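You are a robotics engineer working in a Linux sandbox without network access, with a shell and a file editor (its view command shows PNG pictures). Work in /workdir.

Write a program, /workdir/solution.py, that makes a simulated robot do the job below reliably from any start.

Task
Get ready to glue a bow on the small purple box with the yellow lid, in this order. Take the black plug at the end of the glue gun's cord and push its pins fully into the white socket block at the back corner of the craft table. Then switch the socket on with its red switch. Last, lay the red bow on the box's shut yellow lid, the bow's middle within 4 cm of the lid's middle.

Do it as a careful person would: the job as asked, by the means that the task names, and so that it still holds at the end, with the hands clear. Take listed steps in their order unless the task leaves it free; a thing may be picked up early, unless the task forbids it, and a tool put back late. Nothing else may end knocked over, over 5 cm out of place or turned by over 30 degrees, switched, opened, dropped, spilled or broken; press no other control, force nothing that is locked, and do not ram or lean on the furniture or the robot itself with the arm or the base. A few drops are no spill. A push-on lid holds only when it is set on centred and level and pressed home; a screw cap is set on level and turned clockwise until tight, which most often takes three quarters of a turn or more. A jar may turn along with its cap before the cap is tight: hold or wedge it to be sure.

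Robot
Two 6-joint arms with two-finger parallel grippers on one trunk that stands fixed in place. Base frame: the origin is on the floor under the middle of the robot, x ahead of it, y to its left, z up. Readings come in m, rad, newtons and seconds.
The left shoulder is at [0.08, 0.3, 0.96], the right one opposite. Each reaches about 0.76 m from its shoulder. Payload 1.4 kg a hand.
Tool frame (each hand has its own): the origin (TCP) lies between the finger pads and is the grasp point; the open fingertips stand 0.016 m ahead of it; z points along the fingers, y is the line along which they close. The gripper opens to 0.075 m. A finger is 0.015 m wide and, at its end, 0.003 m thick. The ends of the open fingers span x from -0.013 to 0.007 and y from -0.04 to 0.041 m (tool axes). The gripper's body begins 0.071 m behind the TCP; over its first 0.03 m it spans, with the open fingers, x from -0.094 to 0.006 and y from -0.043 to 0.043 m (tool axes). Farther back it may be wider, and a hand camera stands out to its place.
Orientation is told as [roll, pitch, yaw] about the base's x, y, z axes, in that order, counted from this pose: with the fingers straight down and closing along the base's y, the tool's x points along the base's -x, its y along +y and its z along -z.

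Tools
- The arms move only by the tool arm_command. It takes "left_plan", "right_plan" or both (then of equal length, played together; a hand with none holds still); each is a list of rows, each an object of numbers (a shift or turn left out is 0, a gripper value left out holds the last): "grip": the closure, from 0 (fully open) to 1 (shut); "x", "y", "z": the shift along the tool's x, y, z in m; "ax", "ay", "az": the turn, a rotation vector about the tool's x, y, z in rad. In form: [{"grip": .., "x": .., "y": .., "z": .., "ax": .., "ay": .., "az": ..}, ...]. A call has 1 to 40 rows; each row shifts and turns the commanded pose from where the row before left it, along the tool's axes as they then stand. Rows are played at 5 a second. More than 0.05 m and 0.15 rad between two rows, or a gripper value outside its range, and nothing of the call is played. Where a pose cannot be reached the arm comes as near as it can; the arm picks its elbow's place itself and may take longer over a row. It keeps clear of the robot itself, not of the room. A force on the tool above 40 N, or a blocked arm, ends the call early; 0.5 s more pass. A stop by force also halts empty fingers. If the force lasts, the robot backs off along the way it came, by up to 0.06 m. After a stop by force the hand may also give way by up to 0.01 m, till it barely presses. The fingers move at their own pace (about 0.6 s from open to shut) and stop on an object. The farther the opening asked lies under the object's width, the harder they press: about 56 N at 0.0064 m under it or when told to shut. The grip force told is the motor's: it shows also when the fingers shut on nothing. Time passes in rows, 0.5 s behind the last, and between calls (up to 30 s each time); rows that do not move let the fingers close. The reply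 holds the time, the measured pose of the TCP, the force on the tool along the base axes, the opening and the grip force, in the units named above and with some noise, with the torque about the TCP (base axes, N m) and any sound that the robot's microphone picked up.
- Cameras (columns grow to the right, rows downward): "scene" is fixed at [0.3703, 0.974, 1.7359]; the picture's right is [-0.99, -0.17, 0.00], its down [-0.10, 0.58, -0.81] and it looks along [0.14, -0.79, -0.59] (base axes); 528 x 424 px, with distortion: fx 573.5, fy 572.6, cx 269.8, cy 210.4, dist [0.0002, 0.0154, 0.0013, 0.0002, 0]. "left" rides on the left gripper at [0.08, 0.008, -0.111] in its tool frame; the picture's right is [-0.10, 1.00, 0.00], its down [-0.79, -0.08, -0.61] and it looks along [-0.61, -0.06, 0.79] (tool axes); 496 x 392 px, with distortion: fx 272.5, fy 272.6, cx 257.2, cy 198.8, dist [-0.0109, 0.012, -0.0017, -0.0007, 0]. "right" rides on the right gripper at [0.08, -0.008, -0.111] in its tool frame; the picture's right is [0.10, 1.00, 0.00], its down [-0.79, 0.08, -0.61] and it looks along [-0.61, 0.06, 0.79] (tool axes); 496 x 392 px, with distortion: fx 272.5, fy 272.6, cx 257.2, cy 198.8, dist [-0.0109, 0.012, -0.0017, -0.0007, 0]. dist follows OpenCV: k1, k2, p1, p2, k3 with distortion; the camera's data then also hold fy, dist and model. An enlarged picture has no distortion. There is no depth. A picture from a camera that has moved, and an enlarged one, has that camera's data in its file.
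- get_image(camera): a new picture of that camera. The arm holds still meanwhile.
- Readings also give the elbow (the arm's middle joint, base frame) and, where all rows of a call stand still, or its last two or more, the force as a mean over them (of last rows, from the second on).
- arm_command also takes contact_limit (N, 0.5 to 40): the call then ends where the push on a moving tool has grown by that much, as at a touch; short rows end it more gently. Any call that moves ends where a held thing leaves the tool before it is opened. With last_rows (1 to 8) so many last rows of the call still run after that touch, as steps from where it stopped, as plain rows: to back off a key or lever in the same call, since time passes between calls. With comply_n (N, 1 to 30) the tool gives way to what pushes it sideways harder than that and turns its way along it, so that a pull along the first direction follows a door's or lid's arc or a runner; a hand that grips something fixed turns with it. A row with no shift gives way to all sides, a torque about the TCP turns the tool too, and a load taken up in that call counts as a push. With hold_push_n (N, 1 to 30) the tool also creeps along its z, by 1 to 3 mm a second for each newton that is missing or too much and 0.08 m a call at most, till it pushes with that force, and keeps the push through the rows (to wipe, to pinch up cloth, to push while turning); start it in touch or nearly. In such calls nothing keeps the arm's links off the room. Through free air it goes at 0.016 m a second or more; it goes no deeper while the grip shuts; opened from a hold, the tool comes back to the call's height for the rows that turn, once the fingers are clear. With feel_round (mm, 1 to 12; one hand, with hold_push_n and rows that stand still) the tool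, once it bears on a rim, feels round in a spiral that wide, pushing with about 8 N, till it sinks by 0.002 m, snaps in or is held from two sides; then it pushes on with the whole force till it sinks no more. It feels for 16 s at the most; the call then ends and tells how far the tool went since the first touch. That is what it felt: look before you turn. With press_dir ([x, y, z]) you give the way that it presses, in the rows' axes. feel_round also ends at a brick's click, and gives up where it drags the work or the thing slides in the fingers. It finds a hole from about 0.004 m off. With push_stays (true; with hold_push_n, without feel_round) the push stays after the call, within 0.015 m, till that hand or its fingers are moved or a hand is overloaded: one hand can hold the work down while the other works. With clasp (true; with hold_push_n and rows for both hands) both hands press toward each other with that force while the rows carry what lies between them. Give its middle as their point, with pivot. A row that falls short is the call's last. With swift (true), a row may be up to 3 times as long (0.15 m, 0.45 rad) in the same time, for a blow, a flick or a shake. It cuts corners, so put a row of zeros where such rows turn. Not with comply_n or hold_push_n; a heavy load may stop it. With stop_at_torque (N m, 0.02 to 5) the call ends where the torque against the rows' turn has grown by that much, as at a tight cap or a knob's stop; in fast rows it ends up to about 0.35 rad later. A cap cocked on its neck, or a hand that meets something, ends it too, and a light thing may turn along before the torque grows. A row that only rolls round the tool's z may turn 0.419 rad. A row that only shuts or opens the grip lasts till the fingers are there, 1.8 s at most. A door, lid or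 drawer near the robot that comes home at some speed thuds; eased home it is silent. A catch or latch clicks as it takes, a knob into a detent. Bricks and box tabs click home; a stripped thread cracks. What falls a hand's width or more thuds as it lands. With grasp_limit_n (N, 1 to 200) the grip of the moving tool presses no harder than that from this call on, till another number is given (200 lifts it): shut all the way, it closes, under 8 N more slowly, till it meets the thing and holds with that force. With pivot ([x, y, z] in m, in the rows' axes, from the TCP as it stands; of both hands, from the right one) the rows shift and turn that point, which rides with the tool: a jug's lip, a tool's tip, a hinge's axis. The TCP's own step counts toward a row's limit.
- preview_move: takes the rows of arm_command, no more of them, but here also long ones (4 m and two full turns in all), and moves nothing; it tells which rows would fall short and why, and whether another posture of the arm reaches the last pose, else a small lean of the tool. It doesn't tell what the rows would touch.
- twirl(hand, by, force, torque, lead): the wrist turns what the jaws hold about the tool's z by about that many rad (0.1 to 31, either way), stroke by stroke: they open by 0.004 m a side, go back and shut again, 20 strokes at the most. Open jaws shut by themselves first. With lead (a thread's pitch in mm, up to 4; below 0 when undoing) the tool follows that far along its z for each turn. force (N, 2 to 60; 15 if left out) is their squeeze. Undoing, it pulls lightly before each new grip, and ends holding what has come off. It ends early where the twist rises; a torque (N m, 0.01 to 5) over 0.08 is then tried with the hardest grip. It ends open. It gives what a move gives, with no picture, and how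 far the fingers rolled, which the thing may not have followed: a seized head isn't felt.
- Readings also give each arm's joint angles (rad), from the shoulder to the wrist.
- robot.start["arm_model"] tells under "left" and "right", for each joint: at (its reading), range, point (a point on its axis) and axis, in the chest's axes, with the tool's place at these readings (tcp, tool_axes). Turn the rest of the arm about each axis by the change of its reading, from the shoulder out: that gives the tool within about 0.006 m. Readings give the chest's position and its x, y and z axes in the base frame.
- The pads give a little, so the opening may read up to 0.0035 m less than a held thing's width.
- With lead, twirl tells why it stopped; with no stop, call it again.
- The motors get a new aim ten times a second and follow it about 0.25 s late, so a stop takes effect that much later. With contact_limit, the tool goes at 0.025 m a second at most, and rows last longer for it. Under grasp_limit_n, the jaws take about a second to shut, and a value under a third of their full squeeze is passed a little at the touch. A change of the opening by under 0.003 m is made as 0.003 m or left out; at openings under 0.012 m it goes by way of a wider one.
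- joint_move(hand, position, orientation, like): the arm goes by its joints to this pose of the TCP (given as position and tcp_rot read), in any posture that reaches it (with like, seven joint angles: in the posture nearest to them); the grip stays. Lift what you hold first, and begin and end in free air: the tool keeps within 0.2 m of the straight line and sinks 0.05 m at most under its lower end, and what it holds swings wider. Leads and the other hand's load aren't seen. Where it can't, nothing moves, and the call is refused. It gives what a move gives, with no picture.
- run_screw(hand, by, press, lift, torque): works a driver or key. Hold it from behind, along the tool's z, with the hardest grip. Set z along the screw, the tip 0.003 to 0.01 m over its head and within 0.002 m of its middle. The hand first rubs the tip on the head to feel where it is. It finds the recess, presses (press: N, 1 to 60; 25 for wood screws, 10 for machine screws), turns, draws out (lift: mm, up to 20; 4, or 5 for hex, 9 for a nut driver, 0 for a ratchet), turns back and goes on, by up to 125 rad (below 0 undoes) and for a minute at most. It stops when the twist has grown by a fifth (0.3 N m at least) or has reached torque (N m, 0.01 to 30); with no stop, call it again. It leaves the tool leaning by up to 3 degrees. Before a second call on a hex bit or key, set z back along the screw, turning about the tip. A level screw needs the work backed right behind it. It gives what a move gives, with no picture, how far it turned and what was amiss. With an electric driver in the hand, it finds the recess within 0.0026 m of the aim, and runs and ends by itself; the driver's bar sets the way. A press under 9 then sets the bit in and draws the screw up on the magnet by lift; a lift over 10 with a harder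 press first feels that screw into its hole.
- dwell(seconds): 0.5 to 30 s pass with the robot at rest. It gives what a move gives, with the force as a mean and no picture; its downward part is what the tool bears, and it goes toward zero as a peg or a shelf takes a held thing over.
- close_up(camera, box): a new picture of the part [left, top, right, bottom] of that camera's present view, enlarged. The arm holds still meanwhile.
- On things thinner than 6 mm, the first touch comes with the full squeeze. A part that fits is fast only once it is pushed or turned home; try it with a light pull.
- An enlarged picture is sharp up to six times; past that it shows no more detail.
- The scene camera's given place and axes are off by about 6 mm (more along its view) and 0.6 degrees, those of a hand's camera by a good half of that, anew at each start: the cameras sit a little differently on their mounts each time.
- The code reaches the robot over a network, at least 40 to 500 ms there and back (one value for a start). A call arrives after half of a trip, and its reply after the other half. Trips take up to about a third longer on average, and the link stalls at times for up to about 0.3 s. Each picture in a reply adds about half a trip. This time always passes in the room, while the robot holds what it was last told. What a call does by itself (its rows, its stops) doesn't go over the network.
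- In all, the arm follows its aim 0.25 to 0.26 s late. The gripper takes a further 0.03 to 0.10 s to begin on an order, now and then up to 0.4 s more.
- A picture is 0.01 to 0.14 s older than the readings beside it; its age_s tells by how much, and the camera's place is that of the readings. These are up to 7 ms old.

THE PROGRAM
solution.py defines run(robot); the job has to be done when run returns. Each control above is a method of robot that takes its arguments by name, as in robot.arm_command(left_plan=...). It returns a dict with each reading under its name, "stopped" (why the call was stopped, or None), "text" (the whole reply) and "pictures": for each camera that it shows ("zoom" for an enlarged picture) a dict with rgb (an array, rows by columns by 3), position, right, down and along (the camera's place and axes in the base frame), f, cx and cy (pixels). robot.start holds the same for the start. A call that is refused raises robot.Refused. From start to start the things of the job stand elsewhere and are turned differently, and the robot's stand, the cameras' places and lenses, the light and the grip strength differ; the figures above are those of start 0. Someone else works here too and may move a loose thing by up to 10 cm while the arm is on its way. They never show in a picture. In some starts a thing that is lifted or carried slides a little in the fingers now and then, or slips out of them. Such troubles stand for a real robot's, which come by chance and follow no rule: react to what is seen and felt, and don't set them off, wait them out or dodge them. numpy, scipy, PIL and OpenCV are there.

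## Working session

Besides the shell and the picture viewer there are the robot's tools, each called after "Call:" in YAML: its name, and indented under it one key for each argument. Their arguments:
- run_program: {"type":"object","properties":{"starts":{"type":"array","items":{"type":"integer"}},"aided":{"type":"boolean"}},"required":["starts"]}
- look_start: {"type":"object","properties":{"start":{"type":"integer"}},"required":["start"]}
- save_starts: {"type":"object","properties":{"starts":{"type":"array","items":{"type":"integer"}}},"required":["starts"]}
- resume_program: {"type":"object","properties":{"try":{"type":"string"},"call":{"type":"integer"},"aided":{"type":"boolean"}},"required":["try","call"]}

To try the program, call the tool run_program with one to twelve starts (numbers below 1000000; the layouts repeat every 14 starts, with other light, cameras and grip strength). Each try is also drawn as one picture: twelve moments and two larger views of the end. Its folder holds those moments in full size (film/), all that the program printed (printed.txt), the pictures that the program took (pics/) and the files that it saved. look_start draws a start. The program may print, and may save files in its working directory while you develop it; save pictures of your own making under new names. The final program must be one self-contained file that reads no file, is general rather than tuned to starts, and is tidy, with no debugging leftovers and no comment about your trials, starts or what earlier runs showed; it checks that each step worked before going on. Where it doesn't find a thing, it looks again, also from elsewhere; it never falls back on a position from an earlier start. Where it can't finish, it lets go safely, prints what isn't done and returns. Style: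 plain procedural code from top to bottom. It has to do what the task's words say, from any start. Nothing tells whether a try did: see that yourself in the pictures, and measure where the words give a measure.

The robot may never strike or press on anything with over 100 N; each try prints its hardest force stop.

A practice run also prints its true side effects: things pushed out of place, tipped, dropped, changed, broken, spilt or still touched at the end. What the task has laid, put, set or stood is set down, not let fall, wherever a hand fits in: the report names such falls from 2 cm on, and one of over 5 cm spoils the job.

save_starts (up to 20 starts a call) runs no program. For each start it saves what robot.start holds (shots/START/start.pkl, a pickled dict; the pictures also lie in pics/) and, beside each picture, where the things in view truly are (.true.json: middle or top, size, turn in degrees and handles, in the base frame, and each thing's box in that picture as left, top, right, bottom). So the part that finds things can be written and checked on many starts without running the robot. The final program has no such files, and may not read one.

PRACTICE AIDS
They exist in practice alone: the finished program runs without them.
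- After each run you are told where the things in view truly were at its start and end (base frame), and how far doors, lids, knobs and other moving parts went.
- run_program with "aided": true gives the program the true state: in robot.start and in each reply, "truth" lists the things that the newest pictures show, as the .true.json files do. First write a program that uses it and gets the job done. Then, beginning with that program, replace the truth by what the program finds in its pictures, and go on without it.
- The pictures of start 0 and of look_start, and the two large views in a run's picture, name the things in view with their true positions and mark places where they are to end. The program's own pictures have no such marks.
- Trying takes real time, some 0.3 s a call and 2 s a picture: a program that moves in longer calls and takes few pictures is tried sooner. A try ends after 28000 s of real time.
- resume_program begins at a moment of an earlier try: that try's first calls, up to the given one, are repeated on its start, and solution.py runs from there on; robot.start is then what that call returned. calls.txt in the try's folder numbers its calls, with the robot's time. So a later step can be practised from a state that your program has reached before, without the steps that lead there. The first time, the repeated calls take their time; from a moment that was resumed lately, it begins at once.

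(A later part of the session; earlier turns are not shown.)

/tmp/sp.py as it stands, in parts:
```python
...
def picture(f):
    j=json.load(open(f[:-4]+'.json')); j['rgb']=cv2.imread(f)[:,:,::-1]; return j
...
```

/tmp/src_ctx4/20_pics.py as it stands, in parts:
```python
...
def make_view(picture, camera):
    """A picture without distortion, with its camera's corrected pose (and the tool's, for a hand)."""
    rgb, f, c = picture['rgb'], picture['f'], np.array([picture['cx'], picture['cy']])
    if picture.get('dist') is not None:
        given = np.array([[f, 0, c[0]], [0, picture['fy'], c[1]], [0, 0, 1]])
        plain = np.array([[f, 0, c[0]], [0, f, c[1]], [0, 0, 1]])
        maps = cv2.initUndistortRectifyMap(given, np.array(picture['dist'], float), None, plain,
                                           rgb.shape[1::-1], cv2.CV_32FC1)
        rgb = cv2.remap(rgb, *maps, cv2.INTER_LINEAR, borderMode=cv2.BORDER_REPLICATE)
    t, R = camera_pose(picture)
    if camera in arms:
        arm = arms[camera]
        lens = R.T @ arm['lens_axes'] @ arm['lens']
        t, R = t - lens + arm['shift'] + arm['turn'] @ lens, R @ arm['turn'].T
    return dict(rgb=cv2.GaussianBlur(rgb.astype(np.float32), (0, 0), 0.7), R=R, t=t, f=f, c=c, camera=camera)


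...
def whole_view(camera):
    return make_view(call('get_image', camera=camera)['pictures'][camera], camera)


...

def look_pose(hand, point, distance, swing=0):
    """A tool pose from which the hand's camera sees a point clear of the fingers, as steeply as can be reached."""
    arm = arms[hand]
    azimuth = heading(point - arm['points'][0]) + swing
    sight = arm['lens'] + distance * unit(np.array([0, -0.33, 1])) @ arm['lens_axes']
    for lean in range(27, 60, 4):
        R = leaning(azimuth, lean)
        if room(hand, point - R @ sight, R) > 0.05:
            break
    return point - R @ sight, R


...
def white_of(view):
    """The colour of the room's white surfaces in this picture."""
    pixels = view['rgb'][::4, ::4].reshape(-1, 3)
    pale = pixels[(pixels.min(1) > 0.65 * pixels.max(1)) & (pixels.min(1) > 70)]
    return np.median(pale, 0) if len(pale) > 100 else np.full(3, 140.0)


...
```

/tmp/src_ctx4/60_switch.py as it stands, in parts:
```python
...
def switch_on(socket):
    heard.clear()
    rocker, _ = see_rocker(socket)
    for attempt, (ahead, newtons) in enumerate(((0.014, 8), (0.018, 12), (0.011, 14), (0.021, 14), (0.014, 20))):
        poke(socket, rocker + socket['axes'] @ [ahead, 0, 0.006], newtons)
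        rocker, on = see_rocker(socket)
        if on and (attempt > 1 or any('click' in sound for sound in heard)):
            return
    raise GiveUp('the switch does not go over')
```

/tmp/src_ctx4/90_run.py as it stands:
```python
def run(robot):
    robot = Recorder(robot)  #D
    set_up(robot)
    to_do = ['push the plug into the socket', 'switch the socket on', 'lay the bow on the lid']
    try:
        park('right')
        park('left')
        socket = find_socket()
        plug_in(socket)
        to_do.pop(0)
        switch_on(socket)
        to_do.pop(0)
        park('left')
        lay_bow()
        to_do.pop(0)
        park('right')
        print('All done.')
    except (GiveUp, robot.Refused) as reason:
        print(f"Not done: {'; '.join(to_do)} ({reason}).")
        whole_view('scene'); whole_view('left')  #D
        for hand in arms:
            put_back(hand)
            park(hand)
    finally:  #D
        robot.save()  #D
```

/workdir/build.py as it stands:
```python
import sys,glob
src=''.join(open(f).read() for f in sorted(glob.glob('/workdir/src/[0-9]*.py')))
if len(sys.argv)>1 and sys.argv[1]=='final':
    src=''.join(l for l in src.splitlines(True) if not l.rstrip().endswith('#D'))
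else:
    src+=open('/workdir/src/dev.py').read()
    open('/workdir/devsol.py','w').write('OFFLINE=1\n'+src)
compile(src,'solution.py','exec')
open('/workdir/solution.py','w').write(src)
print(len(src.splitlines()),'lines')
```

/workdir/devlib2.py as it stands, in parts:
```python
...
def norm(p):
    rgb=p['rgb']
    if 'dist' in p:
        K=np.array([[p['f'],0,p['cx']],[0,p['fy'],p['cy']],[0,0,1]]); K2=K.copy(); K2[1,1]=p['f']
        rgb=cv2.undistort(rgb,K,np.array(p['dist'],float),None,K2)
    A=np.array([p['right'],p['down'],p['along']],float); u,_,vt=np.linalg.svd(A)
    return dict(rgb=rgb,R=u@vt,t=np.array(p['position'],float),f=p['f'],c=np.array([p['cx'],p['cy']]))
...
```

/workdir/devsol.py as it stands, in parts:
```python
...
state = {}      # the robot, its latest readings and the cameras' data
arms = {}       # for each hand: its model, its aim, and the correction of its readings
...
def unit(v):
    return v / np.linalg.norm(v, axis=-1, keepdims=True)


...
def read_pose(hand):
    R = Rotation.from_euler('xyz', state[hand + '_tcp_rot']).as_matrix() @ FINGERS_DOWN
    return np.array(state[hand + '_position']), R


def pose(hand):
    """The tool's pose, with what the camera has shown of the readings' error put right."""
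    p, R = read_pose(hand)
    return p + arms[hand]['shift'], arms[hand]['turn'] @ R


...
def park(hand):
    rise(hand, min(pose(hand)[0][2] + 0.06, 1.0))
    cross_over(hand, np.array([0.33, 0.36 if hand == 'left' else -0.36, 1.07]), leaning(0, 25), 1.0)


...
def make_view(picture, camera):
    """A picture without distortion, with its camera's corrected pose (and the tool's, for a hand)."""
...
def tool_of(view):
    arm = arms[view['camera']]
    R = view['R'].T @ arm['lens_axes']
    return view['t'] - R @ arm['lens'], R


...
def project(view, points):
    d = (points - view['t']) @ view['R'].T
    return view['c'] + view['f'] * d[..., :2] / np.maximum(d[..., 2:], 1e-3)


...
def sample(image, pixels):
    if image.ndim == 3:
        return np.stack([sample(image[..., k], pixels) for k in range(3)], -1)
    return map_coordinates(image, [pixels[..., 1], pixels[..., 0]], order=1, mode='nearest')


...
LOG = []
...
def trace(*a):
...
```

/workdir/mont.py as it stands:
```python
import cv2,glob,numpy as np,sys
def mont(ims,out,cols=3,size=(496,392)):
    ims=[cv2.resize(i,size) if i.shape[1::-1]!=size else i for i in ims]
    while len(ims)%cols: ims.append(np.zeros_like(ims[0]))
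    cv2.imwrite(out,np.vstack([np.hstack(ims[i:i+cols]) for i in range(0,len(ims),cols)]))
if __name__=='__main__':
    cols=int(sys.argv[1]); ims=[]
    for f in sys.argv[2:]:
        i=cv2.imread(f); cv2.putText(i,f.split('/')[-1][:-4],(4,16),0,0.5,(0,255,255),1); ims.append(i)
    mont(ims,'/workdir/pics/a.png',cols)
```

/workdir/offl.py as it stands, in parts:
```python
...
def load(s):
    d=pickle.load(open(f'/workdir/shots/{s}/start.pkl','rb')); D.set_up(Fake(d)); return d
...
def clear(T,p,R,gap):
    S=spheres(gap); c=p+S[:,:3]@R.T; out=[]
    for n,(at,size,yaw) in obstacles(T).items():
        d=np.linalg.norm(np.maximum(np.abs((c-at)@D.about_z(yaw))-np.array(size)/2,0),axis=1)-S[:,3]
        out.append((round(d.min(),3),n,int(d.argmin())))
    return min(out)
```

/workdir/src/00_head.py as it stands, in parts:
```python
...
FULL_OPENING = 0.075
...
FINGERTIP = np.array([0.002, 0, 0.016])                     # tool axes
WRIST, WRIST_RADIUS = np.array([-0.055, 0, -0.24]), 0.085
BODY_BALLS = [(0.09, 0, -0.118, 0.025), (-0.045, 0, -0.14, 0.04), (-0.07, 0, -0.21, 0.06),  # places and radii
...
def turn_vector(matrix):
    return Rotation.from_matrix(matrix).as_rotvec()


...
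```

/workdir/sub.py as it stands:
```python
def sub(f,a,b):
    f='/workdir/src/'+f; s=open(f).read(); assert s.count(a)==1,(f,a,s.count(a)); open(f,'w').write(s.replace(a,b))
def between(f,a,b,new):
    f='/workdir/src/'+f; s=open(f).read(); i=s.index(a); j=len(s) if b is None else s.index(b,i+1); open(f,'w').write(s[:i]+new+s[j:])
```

View /workdir/pics/a.png

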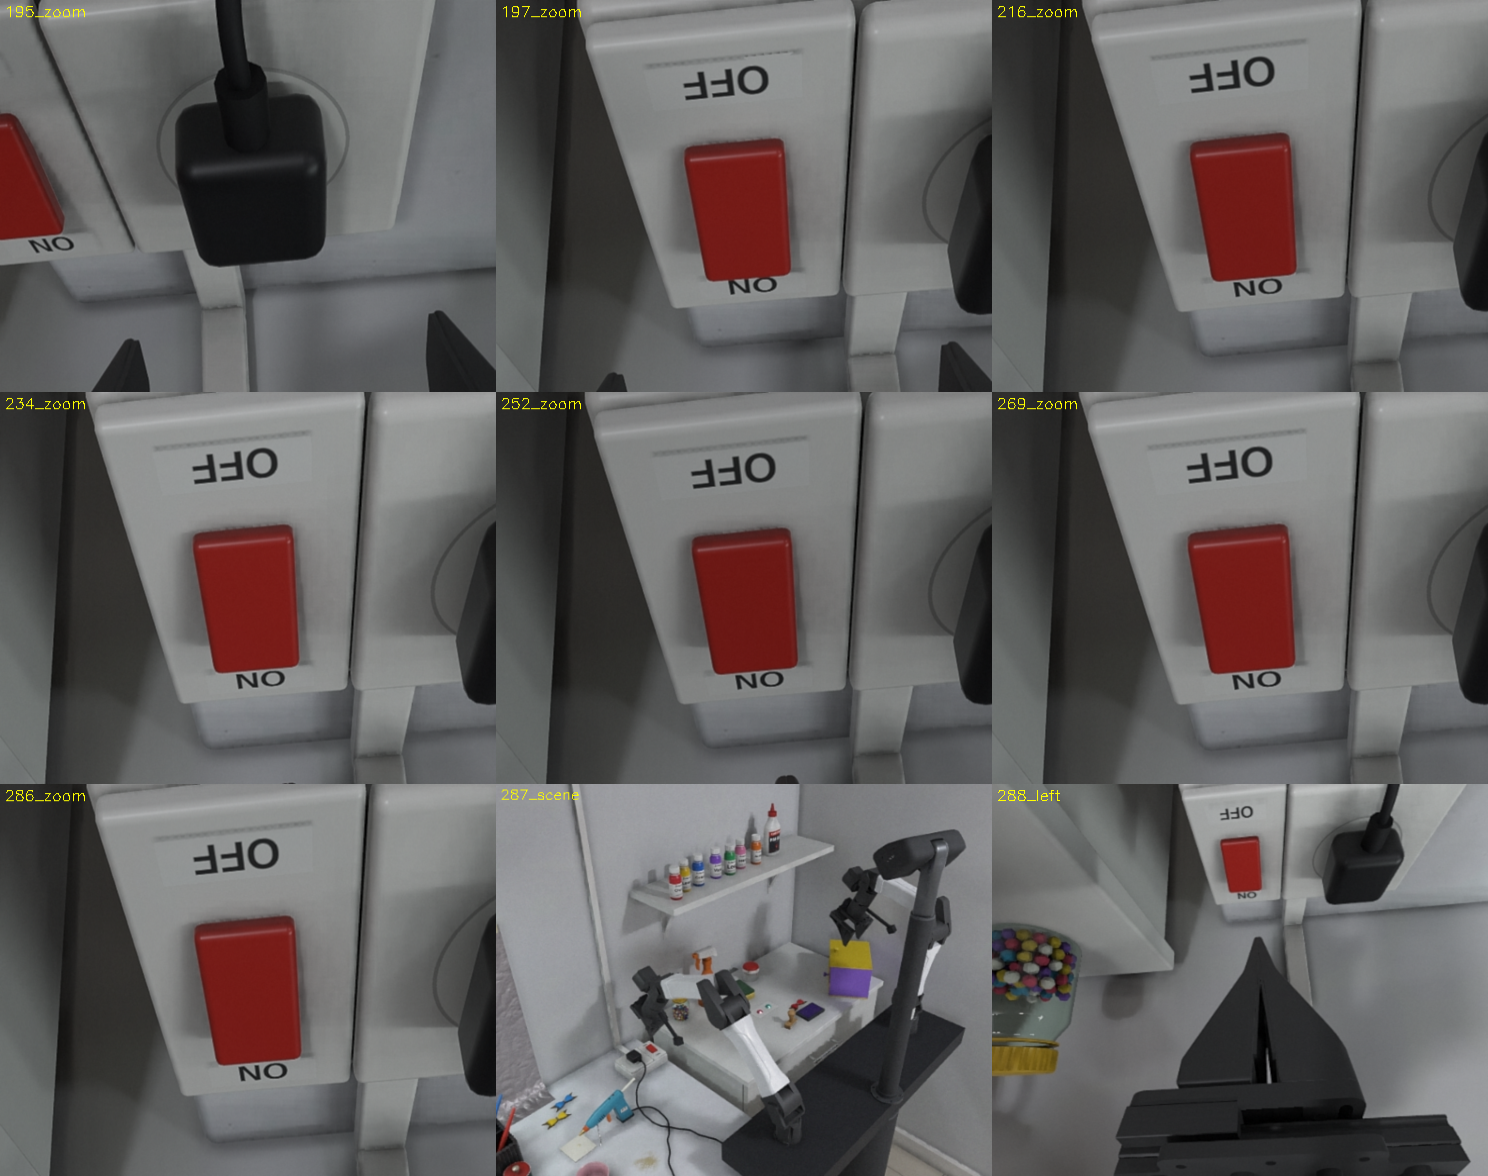

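```bash
cd /workdir && for d in runs/021_* runs/022_* runs/023_start88 runs/023_start92; do echo -n "$d: "; sed -n '/in socket/,/see_lid/p' $d/trace.txt | grep -E "rocker|down|poke|click" | sed -E 's/\[0\.[0-9]+, 0\.[0-9]+, 0.803\]//' | cut -c1-100 | tr '\n' '|'; echo; done; grep -n "aim was not" runs/023_start87/printed.txt; cat runs/023_start87/printed.txt | head; sed -n '158,166p' runs/023_start87/calls.txt; ls runs/023_start87
```

```text
runs/021_start71: #72 rocker [-15.7 30.8 -11.9 10.0] raised 7.162  -11.0|#80    text: ['heard: click']|#83 rocker [-10.4 24.5 -9.8 12.0] raised -0.767  11.0|
runs/021_start74: #65 rocker [-19.0 27.0 -12.0 10.0] raised 6.909  -11.0|#73    text: ['heard: click']|#76 rocker [-13.5 21.5 -9.5 12.5] raised -0.703  11.0|
runs/021_start76: #57 rocker [-21.3 22.7 -14.4 7.5] raised 6.439  -11.0|#63    text: ['heard: click']|#66 rocker [-16.7 17.8 -12.1 9.6] raised -1.238  11.0|
runs/021_start77: #70 rocker [-22.5 26.3 -11.0 10.9] raised 7.238  -11.0|#79    text: ['heard: click']|#82 rocker [-17.7 16.6 -9.4 12.5] raised -1.053  11.0|
runs/021_start78: #65 rocker [-12.5 35.9 -11.0 11.2] raised 7.653  -11.0|#72    text: ['heard: click']|#75 rocker [-8.7 26.2 -9.7 12.2] raised -0.811  11.0|
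runs/021_start79: #64 rocker [-21.8 22.3 -13.5 8.2] raised 6.594  -11.0|#71    text: ['heard: click']|#74 rocker [-17.0 17.8 -11.0 10.9] raised -1.023  11.0|
runs/021_start81: #73 rocker [-14.5 31.1 -14.6 7.4] raised 7.087  -11.0|#80    text: ['heard: click']|#83 rocker [-9.5 25.8 -11.9 9.9] raised -0.591  11.0|
runs/021_start82: #71 rocker [-19.1 25.0 -9.2 12.5] raised 6.336  -11.0|#78    text: ['heard: click']|#81 rocker [-14.5 20.0 -9.6 11.9] raised -1.236  11.0|
runs/022_start84: #170 down [12.6 12.1 10.5 7.1 6.7 7.0 3.6 3.8 3.2 2.7 2.7 2.1 2.1]|#171 poke [4.9 -0.2 3.2]|#178 rocker [-16.3 28.8 -13.7 8.2] raised 6.788  -11.0|#185    text: ['heard: click']|#188 rocker [-12.0 22.5 -10.8 10.9] raised -1.033  11.0|
runs/022_start86: #154 rocker [-19.5 25.0 -13.5 8.2] raised 6.631  -11.0|#160    text: ['heard: click']|#163 rocker [-14.0 21.0 -10.6 11.0] raised -0.852  11.0|
runs/022_start89: #151 rocker [-18.1 26.1 -9.4 12.4] raised 6.631  -11.0|#160    text: ['heard: click']|#163 rocker [-14.1 20.5 -9.7 11.9] raised -1.152  11.0|
runs/022_start91: #154 rocker [-23.2 25.8 -10.4 11.5] raised 7.454  -11.0|#161    text: ['heard: click']|#164 rocker [-17.7 17.4 -10.3 11.6] raised -0.591  11.0|
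runs/022_start93: #156 rocker [-21.7 22.5 -16.1 5.8] raised 6.840  -11.0|#165    text: ['heard: click']|#168 rocker [-17.2 18.1 -13.4 8.5] raised -0.571  11.0|
runs/022_start96: #140 rocker [-17.7 26.8 -8.9 12.9] raised 6.721  -11.0|#146    text: ['heard: click']|#149 rocker [-13.6 21.1 -9.6 12.2] raised -1.051  11.0|
runs/023_start88: #134 rocker [-18.9 31.4 -12.9 9.6] raised 8.378  -11.0|#140    text: ['heard: click']|#143 rocker [-14.1 22.0 -10.5 11.6] raised 0.045  11.0|
runs/023_start92: #133 rocker [-12.9 34.0 -11.1 11.1] raised 7.505  -11.0|#142    text: ['heard: click']|#145 rocker [-8.9 25.9 -11.4 10.5] raised -0.812  11.0|
Not done: switch the socket on; lay the bow on the lid (the switch does not go over).
158 290.1 s arm_command
159 290.4 s close_up
160 293.6 s arm_command
161 295.0 s arm_command
162 296.9 s arm_command
163 298.0 s joint_move
164 299.6 s arm_command
165 300.0 s close_up
166 302.9 s arm_command
calls.txt
film
film.png
pics
printed.txt
probes.pkl
solution.py
trace.txt
```

View /workdir/runs/023_start87/film/10_360s.png

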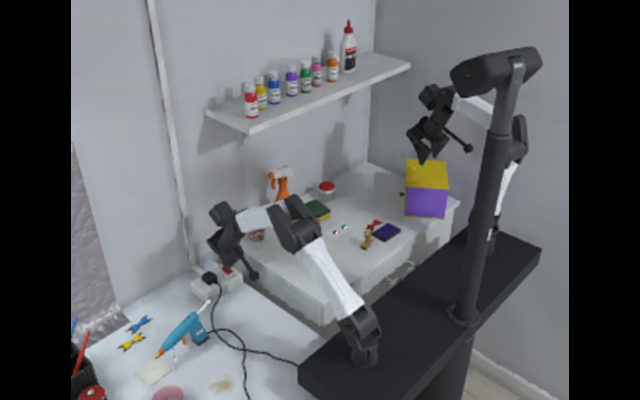

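```bash
cd /workdir && python3 mont.py 3 runs/023_start87/pics/000_left.png runs/023_start85/pics/000_left.png runs/022_start84/pics/000_left.png runs/016_start38/pics/000_left.png runs/021_start76/pics/000_left.png runs/021_start78/pics/000_left.png; cat runs/023_start87/pics/000_left.json | tr -d ' \n' | cut -c1-600; ls runs | wc -l; cat offl.py
```

```text
{"position":[0.3143,0.3095,1.0005],"right":[0.0994,0.995,-0.0087],"down":[0.7926,-0.0739,0.6053],"along":[0.6017,-0.067,-0.796],"f":272.5,"cx":257.2,"cy":198.8,"fy":272.6,"dist":[-0.0109,0.012,-0.0017,-0.0007,0],"model":"radial","age_s":0.022}
75
import json,pickle,numpy as np,cv2,sys
sys.path.insert(0,'/workdir')
import devsol as D
class Fake:
    class Refused(Exception): pass
    n=0
    def __init__(s,start): s.start=start
def load(s):
    d=pickle.load(open(f'/workdir/shots/{s}/start.pkl','rb')); D.set_up(Fake(d)); return d
def things(s):
    T={}
    for c in ['scene','left','right']:
        for t in json.load(open(f'/workdir/shots/{s}/pics/000_{c}.true.json'))['things']:
            if t['name']=='bow' and t['centre'][1]>0.3: continue
            T.setdefault(t['name'],t)
    return T
def spheres(gap):
    S=[(0.08,0,-0.111,0.03),(0.04,0,-0.125,0.015),(-0.045,0,-0.14,0.04),(-0.07,0,-0.21,0.06)]
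    for s in (1,-1): S+=[(-0.03,s*(gap/2+0.03),-0.07,0.025),(-0.01,s*(gap/2+0.012),-0.025,0.015),(-0.07,s*0.025,-0.086,0.03)]
    return np.array(S)
def obstacles(T):
    sx,sy=T['table socket']['centre'][:2]; X=T['keepsake box']
    return {'stamp':([sx-.26,sy-.45,.851],[.05,.026,.062],-82),'ink':([sx-.265,sy-.55,.827],[.09,.06,.014],-93),'timer':([sx+.04,sy-.58,.837],[.062,.062,.034],0),
     'jar':([sx+.04,sy-.23,.868],[.06,.06,.096],0),'spray':([sx+.04,sy-.35,.932],[.07,.09,.225],0),'sponge':([sx-.01,sy-.47,.836],[.1,.07,.032],0),'box':(np.r_[X['centre'][:2],.886],[.2,.14,.131],X['yaw']),
     'shelf':([sx+.06,0,1.27],[.2,1.5,.03],0),'wall':([sx+.16+.5,0,1],[1,3,3],0)}
def clear(T,p,R,gap):
    S=spheres(gap); c=p+S[:,:3]@R.T; out=[]
    for n,(at,size,yaw) in obstacles(T).items():
        d=np.linalg.norm(np.maximum(np.abs((c-at)@D.about_z(yaw))-np.array(size)/2,0),axis=1)-S[:,3]
        out.append((round(d.min(),3),n,int(d.argmin())))
    return min(out)
```

View /workdir/pics/a.png

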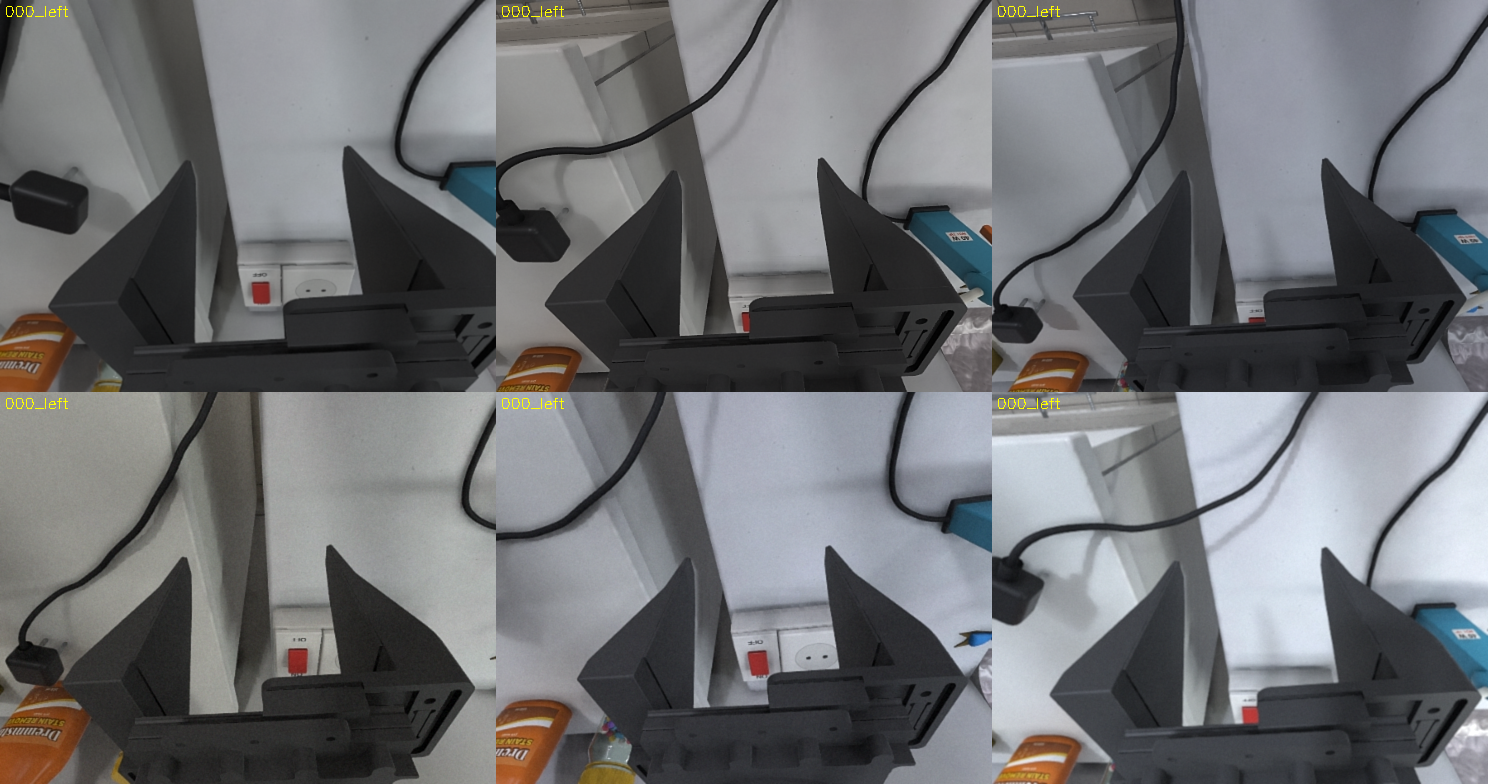

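```bash
cd /workdir && cat > mount0.py <<'EOF'
import glob,json,cv2,numpy as np,offl
D=offl.D
def pics():
    seen={}
    for f in sorted(glob.glob('runs/*/pics/000_left.png')+glob.glob('shots/*/pics/000_left.png')):
        s=int(f.split('/')[1].split('start')[-1]); seen[s]=f
    for s,f in sorted(seen.items()):
        for hand in ('left','right'):
            g=f.replace('left',hand); j=json.load(open(g[:-3]+'json')); j['rgb']=cv2.imread(g)[...,::-1].copy()
            yield s,hand,j
if __name__=='__main__':
    offl.load(0); tiles=[]
    for s,hand,j in pics():
        if s not in (76,78,3): continue
        v=D.make_view(j,hand); p,R=D.tool_of(v); im=cv2.resize(np.uint8(np.clip(v['rgb'][130:330,110:410]*1.5,0,255)),None,fx=2.5,fy=2.5,interpolation=cv2.INTER_CUBIC)[...,::-1].copy()
        for side in (1,-1):
            P=np.array([(-0.05,0,-0.02),(-0.013,0,0.016),(0.007,0,0.016),(0.007,0.003,0.016),(0.006,0.025,-0.05)]); P[:,1]=side*(P[:,1]+0.0375)
            u=(D.project(v,p+P@R.T)-[110,130]+.5)*2.5-.5
            cv2.polylines(im,[np.int32(u*16)],False,(0,0,255),1,cv2.LINE_AA,shift=4)
        tiles.append(im); print(s,hand,j['f'],j['cx'],j['cy'],D.arms[hand]['lens'])
    cv2.imwrite('pics/a.png',np.vstack([np.hstack(tiles[i:i+2]) for i in (0,2,4)]))
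EOF
python3 mount0.py
```

```text
3 left 272.5 257.2 198.8 [ 0.08    0.0092 -0.1117]
3 right 272.5 257.2 198.8 [ 0.08   -0.0088 -0.1107]
76 left 272.5 257.2 198.8 [ 0.08    0.0092 -0.1117]
76 right 272.5 257.2 198.8 [ 0.08   -0.0088 -0.1107]
78 left 272.5 257.2 198.8 [ 0.08    0.0092 -0.1117]
78 right 272.5 257.2 198.8 [ 0.08   -0.0088 -0.1107]
```

View /workdir/pics/a.png

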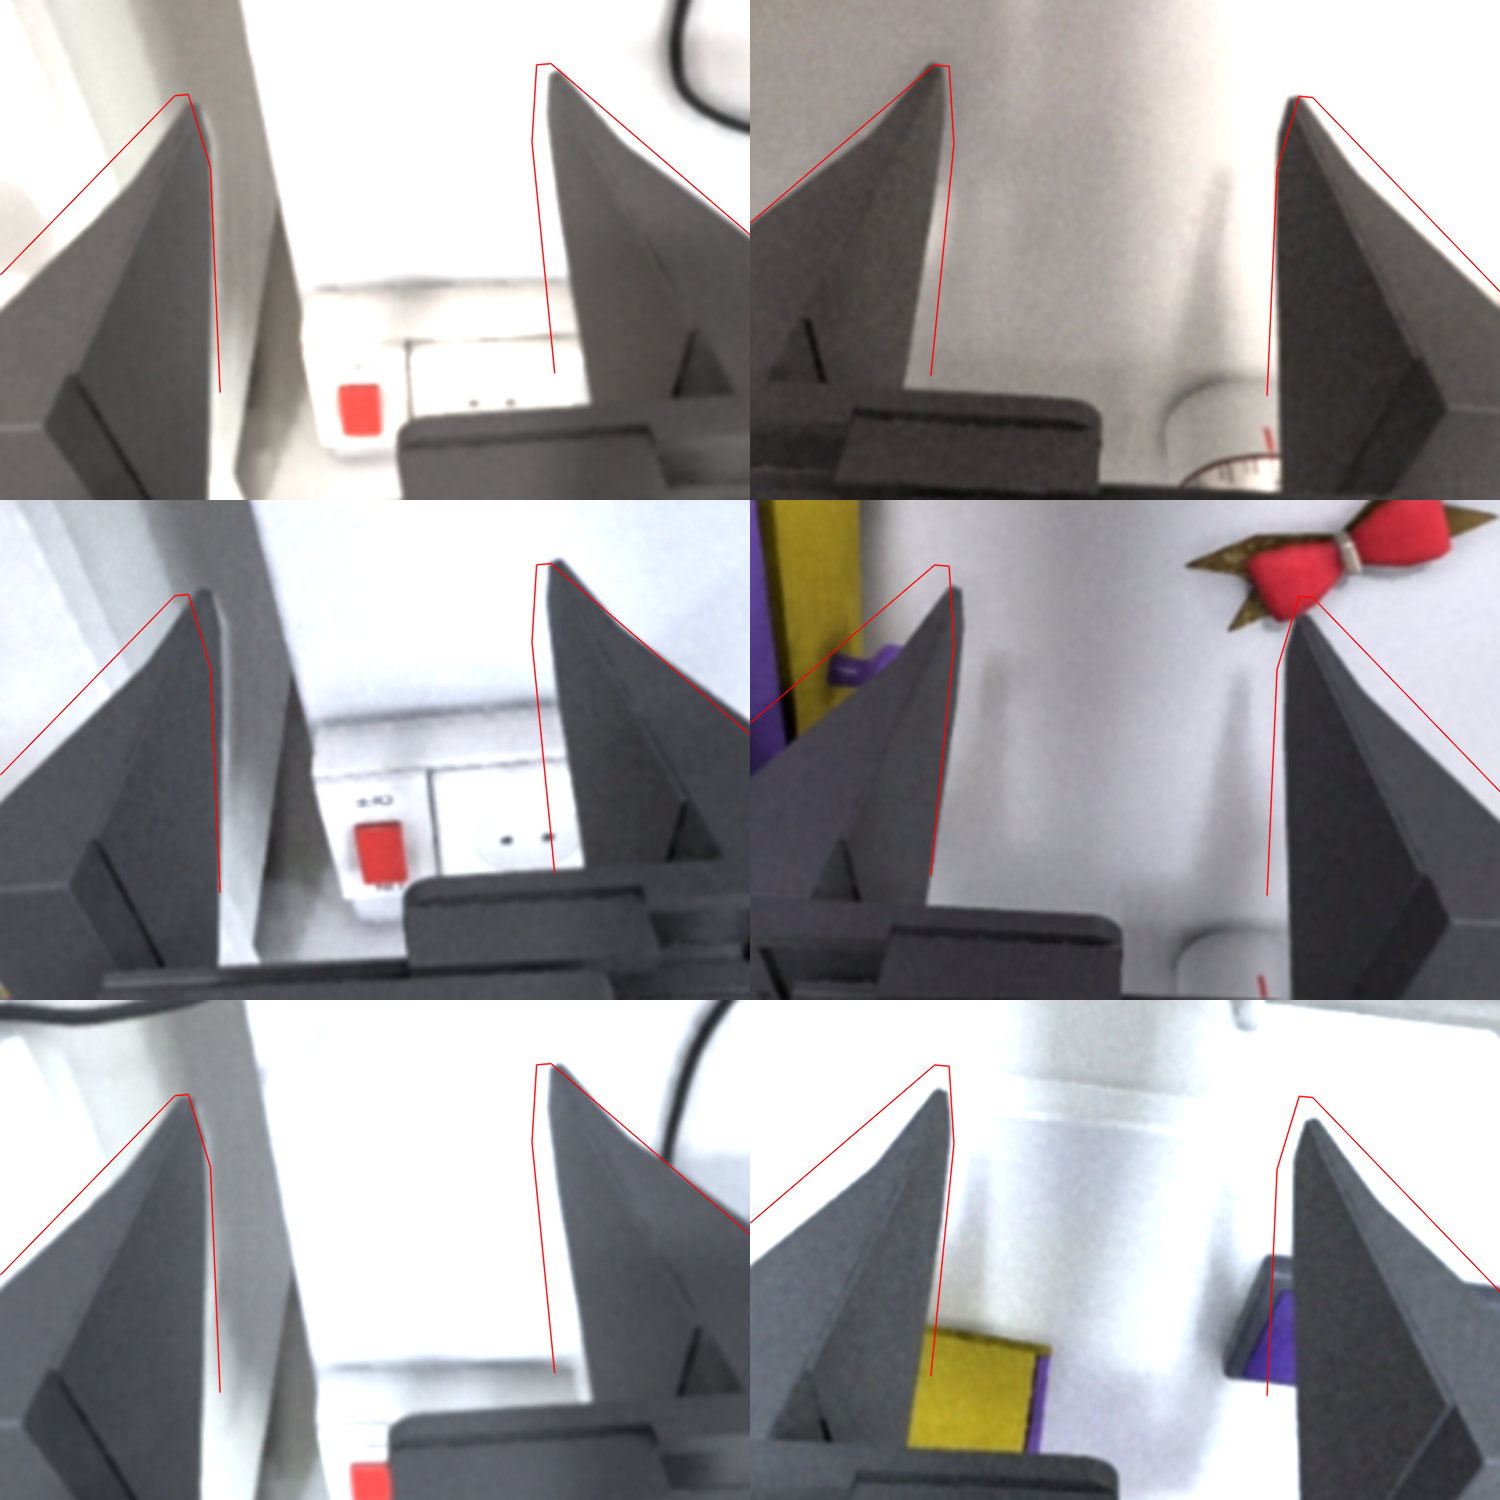

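```bash
cd /workdir && cat > mount1.py <<'EOF'
import numpy as np,cv2,offl,mount0,pickle
from scipy.optimize import minimize
D=offl.D; offl.load(0)
V=[]
for s,hand,j in mount0.pics():
    v=D.make_view(j,hand); v['g']=v['rgb'].max(2); V.append((s,hand,v))
def shape(a): # mm
    return np.array([(a[0],0,-15),(a[1],0,a[7]),(a[2],0,16),(a[2],a[3],16),(a[4],a[5],-4),(6,a[6],-25)])/1000
def pts(v,C):
    p,R=D.tool_of(v); P=[];N=[]
    for side in (1,-1):
        c=p+((C+[0,0.0375,0])*[1,side,1])@R.T
        for i,n in enumerate((10,6,3,8,8)):
            q=c[i]+(c[i+1]-c[i])*((np.arange(n)+.5)/n)[:,None]; d=D.unit(D.project(v,c[i+1])-D.project(v,c[i]))
            P.append(q); N.append(np.tile(side*np.array([d[1],-d[0]]),(n,1)))
    return np.vstack(P),np.vstack(N)
def score(v,P,N,off,w=1.2):
    u=D.project(v,P-(off@v['R'])[...,None,:])
    return np.sqrt(np.maximum(D.sample(v['g'],u+w*N)-D.sample(v['g'],u-w*N),0)).mean(-1)
def grid(n): return np.stack(np.meshgrid(*[np.arange(-n,n+1)]*3),-1).reshape(-1,3)*[1,1,2.]
def fit(v,C,x=None):
    P,N=pts(v,C); first=x is None; x=np.zeros(3) if first else x
    for n,st,w in ((12,.001,2),(4,.0003,1.2),(3,.0001,1.2))[0 if first else 1:]:
        G=x+grid(n)*st; sc=score(v,P,N,G,w); x=G[sc.argmax()]
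    return x,sc.max()
a=np.array([-38,-9,4,2,5,7,17,16.]); X=[None]*len(V)
for it in range(5):
    F=[fit(v,shape(a),x) for (_,_,v),x in zip(V,X)]; X=np.array([f[0] for f in F]); m=np.median(X,0)*0+X.mean(0)
    print(it,a.round(1),'mean',(m*1000).round(1),'sd',(X.std(0)*1000).round(1),np.mean([f[1] for f in F]).round(2),flush=True)
    X=X-m*[0,1,1]
    idx=range(0,len(V),3)
    a=minimize(lambda a:-np.mean([score(V[i][2],*pts(V[i][2],shape(a)),X[i],1.5) for i in idx]),a,method='Powell',options=dict(xtol=.05,ftol=1e-4,maxiter=3,direc=np.eye(8))).x
F=[fit(v,shape(a)) for _,_,v in V]; X=np.array([f[0] for f in F]); S=np.array([f[1] for f in F])
for h in ('left','right'):
    k=[i for i,t in enumerate(V) if t[1]==h]; print(h,len(k),(X[k].mean(0)*1000).round(1),(X[k].std(0)*1000).round(1))
print(a.round(1)); print('scores',np.sort(S)[:8].round(1),np.median(S))
for i in np.argsort(-np.linalg.norm(X,axis=1))[:10]: print(V[i][:2],(X[i]*1000).round(1),S[i].round(1))
print([(V[i][:2],(X[i]*1000).round(1)) for i in range(len(V)) if V[i][0] in (38,84) and V[i][1]=='left'])
tiles=[]
for i in list(np.argsort(S)[:4])+list(np.argsort(-np.linalg.norm(X,axis=1))[:2]):
    v=V[i][2]; P,N=pts(v,shape(a)); im=cv2.resize(np.uint8(np.clip(v['rgb'][130:280,110:410]*1.5,0,255)),None,fx=2.5,fy=2.5,interpolation=cv2.INTER_CUBIC)[...,::-1].copy()
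    for u in (D.project(v,P-X[i]@v['R'])-[110,130]+.5)*2.5-.5: cv2.circle(im,tuple(np.int32(u*16).tolist()),20,(0,0,255),-1,cv2.LINE_AA,4)
    tiles.append(im)
cv2.imwrite('pics/a.png',np.vstack([np.hstack(tiles[i:i+2]) for i in (0,2,4)]))
EOF
time python3 mount1.py
```

```text
0 [-38.  -9.   4.   2.   5.   7.  17.  16.] mean [-0.1 -0.6  4.2] sd [2.4 2.5 4.4] 5.62
1 [-28.1  -7.3   4.2   4.1   4.2   7.   11.7  12.3] mean [-0.   0.   0.7] sd [2.5 2.3 4.6] 7.9
2 [-27.6  -7.6   4.6   4.    4.4   7.1  12.3  11.7] mean [-0.1 -0.   0. ] sd [2.5 2.2 4.4] 8.18
3 [-27.8  -8.2   4.9   3.6   4.4   7.1  12.4  12. ] mean [-0.1 -0.1  0.2] sd [2.5 2.2 4.4] 8.27
4 [-27.7  -8.    4.9   3.6   4.4   7.1  12.3  12. ] mean [-0.1 -0.   0.1] sd [2.5 2.2 4.4] 8.26
left 72 [-1.1 -0.3  0.5] [2.2 2.4 4.2]
right 72 [ 0.9  0.2 -0.1] [2.3 2.  4.5]
[-27.7  -8.1   4.9   3.6   4.4   7.1  12.3  12. ]
scores [6.7 6.8 6.8 6.9 7.  7.  7.  7.1] 8.22393
(87, 'left') [-6.   4.1 13.2] 7.5
(28, 'left') [-5.9  2.7 10.2] 8.2
(43, 'right') [ 1.3  0.2 10.8] 8.4
(61, 'right') [ 5.7  1.9 -8.8] 7.1
(11, 'right') [ 4.7  1.2 -9. ] 7.9
(44, 'right') [ 9.1  0.3 -4.2] 6.7
(63, 'right') [ 3.2 -0.9  9.2] 8.6
(6, 'left') [-1.8 -1.1  9. ] 8.2
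(69, 'right') [ 3.2 -3.  -7.6] 7.3
(84, 'right') [ 2.1 -0.6  8.2] 8.7
[((38, 'left'), array([-0.6,  3.2,  0. ])), ((84, 'left'), array([-3.8,  0.6, -3.8]))]
real	1m42.965s
user	1m32.196s
sys	0m11.160s
```

View /workdir/pics/a.png

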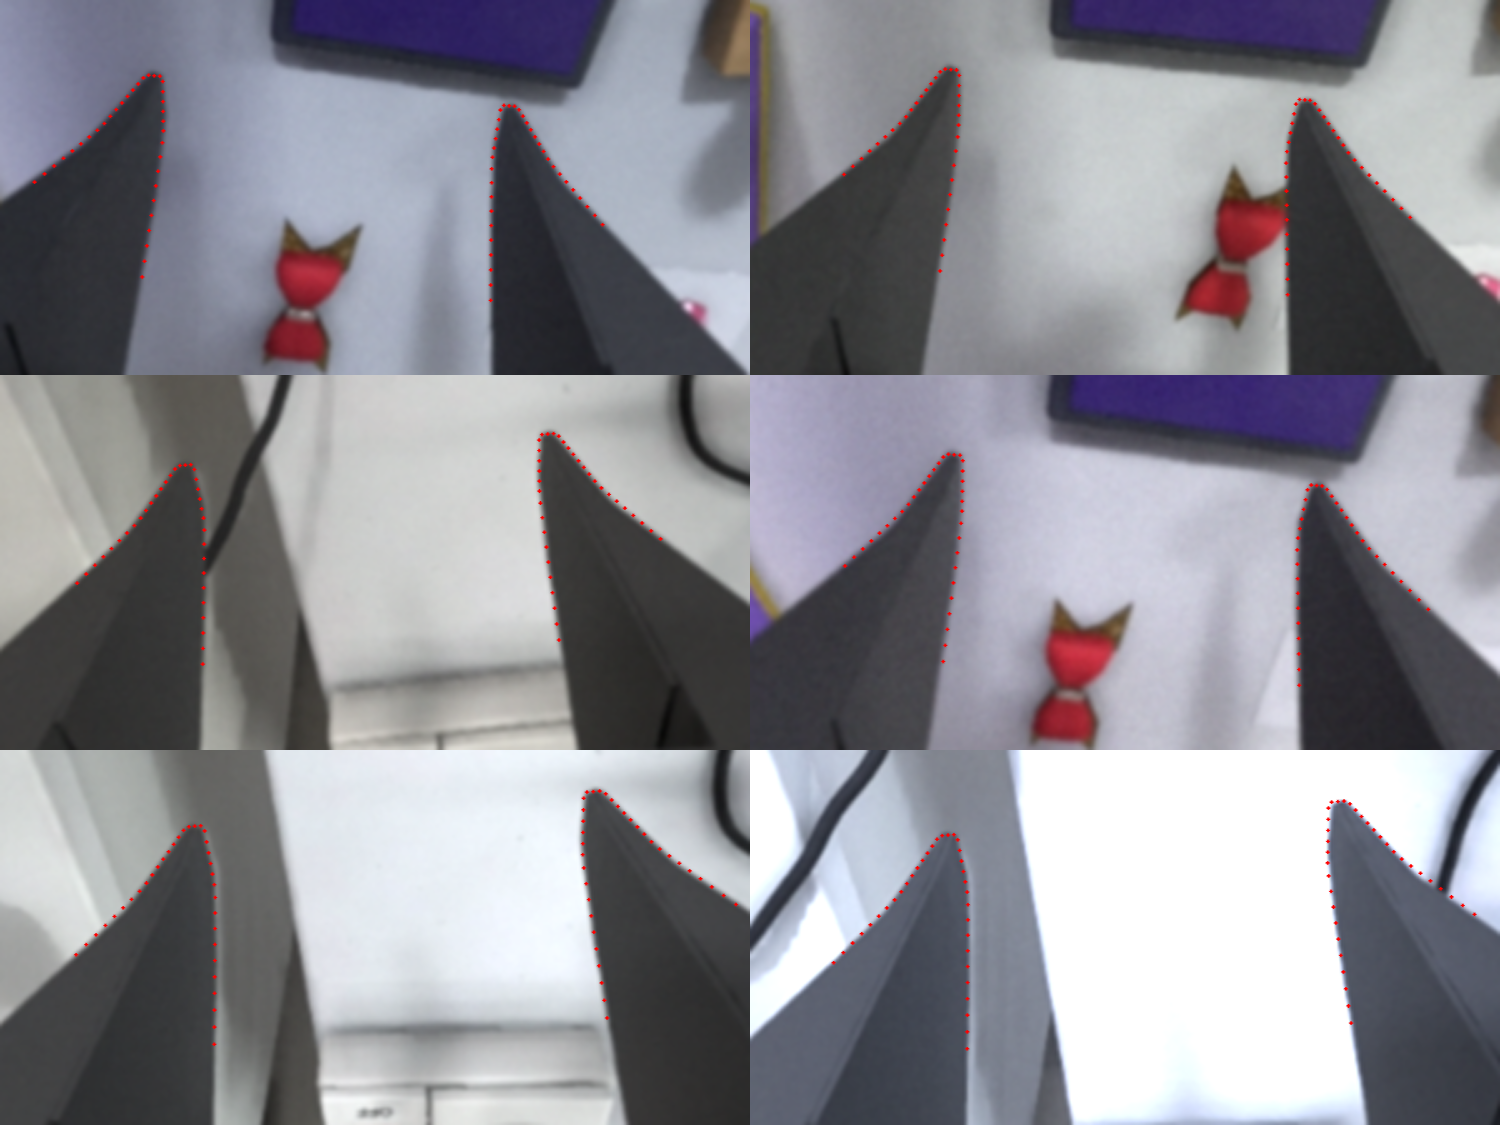

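```bash
cd /workdir && cat > /tmp/e1.py <<'EOF'
from sub import *
sub('00_head.py',"""WRIST, WRIST_RADIUS =""","""FINGER_OUTLINE = np.array([(-27.7, 0, -15), (-8.1, 0, 12), (4.9, 0, 16),    # as its camera sees it; y from the pad
                           (4.9, 3.6, 16), (4.4, 7.1, -4), (6, 12.3, -25)]) / 1000
WRIST, WRIST_RADIUS =""")
sub('20_pics.py',"""        arm = arms[camera]
        lens = R.T @ arm['lens_axes'] @ arm['lens']
        t, R = t - lens + arm['shift'] + arm['turn'] @ lens, R @ arm['turn'].T
""","""        arm = arms[camera]
        R = R @ arm['turn'].T
        t = pose(camera)[0] + R.T @ arm['lens_axes'] @ arm['lens']
""")
sub('20_pics.py',"""def look_pose(""",'''def measure_mount(hand):
    """Find where a hand's camera truly sits, by where it shows the open fingers. Returns whether they showed."""
    view = whole_view(hand)
    p, R = tool_of(view)
    corners = p + (FINGER_OUTLINE + [0, FULL_OPENING / 2, 0]) * [[[1, 1, 1]], [[1, -1, 1]]] @ R.T
    points = np.linspace(corners[:, :-1], corners[:, 1:], 13)[1::2]
    outward = unit(np.diff(project(view, corners), axis=1))[..., ::-1] * [[[1, -1]], [[-1, 1]]]
    bright, offset = view['rgb'].max(2) / white_of(view).mean(), np.zeros(3)
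    for count, step, width in ((12, 0.001, 2), (5, 0.00025, 1.2)):
        offsets = offset + (np.mgrid[(slice(-count, count + 1),) * 3].reshape(3, -1).T * [step, step, 2 * step]) @ view['R']
        pixels = project(view, points - offsets[:, None, None, None])
        contrast = sample(bright, pixels + width * outward) - sample(bright, pixels - width * outward)
        score = np.sqrt(np.maximum(contrast, 0)).mean((1, 2, 3))
        offset = offsets[score.argmax()]
    trace('mount', hand, score.max(), view['R'] @ offset * 1000, (arms[hand]['lens'] + R.T @ offset) * 1000)  #D
    if score.max() > 0.42:
        arms[hand]['lens'] += R.T @ offset
    return score.max() > 0.42


def look_pose(''')
sub('90_run.py',"""        park('right')
        park('left')
        socket""","""        for hand in ('right', 'left'):
            measured = measure_mount(hand)
            park(hand)
            if not measured:
                measure_mount(hand)
        socket""")
sub('60_switch.py',"((0.014, 8), (0.018, 12), (0.011, 14), (0.021, 14), (0.014, 20))","((0.014, 8), (0.008, 12), (0.019, 12), (0.002, 14), (0.012, 20))")
EOF
PYTHONPATH=.:$PYTHONPATH python3 /tmp/e1.py && python3 build.py && cat > mount2.py <<'EOF'
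import numpy as np,offl,mount0,time
D=offl.D; D.VERBOSE=False; out=[]
t0=time.time()
for s,hand,j in mount0.pics():
    offl.load(0); D.whole_view=lambda h: D.make_view(j,h); D.LOG.clear(); D.measure_mount(hand)
    out.append((s,hand,float(D.LOG[-1].split()[3]),D.arms[hand]['lens']*1000))
    if s in(87,28,38): print(s,D.LOG[-1])
print((time.time()-t0)/len(out),'s each; scores',np.sort([o[2] for o in out])[:8],np.median([o[2] for o in out]))
for h in('left','right'):
    L=np.array([o[3] for o in out if o[1]==h]); print(h,L.mean(0),L.std(0))
for s in range(5): offl.load(s); print(D.arms['left']['lens']*1000, np.degrees(D.turn_vector(D.arms['left']['lens_axes'])))
EOF
python3 mount2.py
```

```text
1434 lines
28 #0 mount left 0.599 [-6.0 2.8 10.0] [72.3 2.5 -105.5]
28 #0 mount right 0.760 [-2.0 -1.8 -0.5] [81.5 -10.9 -110.0]
38 #0 mount left 0.740 [-0.5 3.2 -0.0] [77.5 8.5 -113.7]
38 #0 mount right 0.693 [2.0 2.3 -2.5] [80.0 -6.7 -114.1]
87 #0 mount left 0.618 [-6.0 4.0 13.5] [69.2 2.2 -103.4]
87 #0 mount right 0.710 [1.0 2.8 -3.0] [79.8 -7.7 -114.8]
0.35950814849800533 s each; scores [0.564 0.57  0.571 0.572 0.572 0.575 0.575 0.582] 0.6495
left [  80.0587    8.1343 -111.0777] [3.3572 2.2993 3.4699]
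right [  79.9899   -7.8414 -110.8855] [3.2354 2.2416 3.7154]
[  79.9986    9.2418 -111.6721] [ 28.4178  31.3931 -91.7439]
[  80.4673    8.9129 -111.407 ] [ 28.4488  31.3547 -91.7193]
[  80.9421    8.6575 -111.3326] [ 28.4023  31.3714 -91.7852]
[  79.3596    7.1261 -111.7086] [ 28.5122  31.3493 -91.6825]
[  79.9245    7.3771 -111.4717] [ 28.4413  31.2903 -91.7461]
```

```bash
cd /workdir && cat > /tmp/e2.py <<'EOF'
from sub import *
sub('20_pics.py',"""        arm = arms[camera]
        R = R @ arm['turn'].T
""","""        arm = arms[camera]
        if picture.get('rgb') is not state['cameras'][camera]['rgb']: LOG.append(f"cam {camera} {read_pose(camera)[1].T @ (t - read_pose(camera)[0]) * 1000}")  #D
        R = R @ arm['turn'].T
""")
EOF
PYTHONPATH=.:$PYTHONPATH python3 /tmp/e2.py && python3 build.py
```

```text
1435 lines
```

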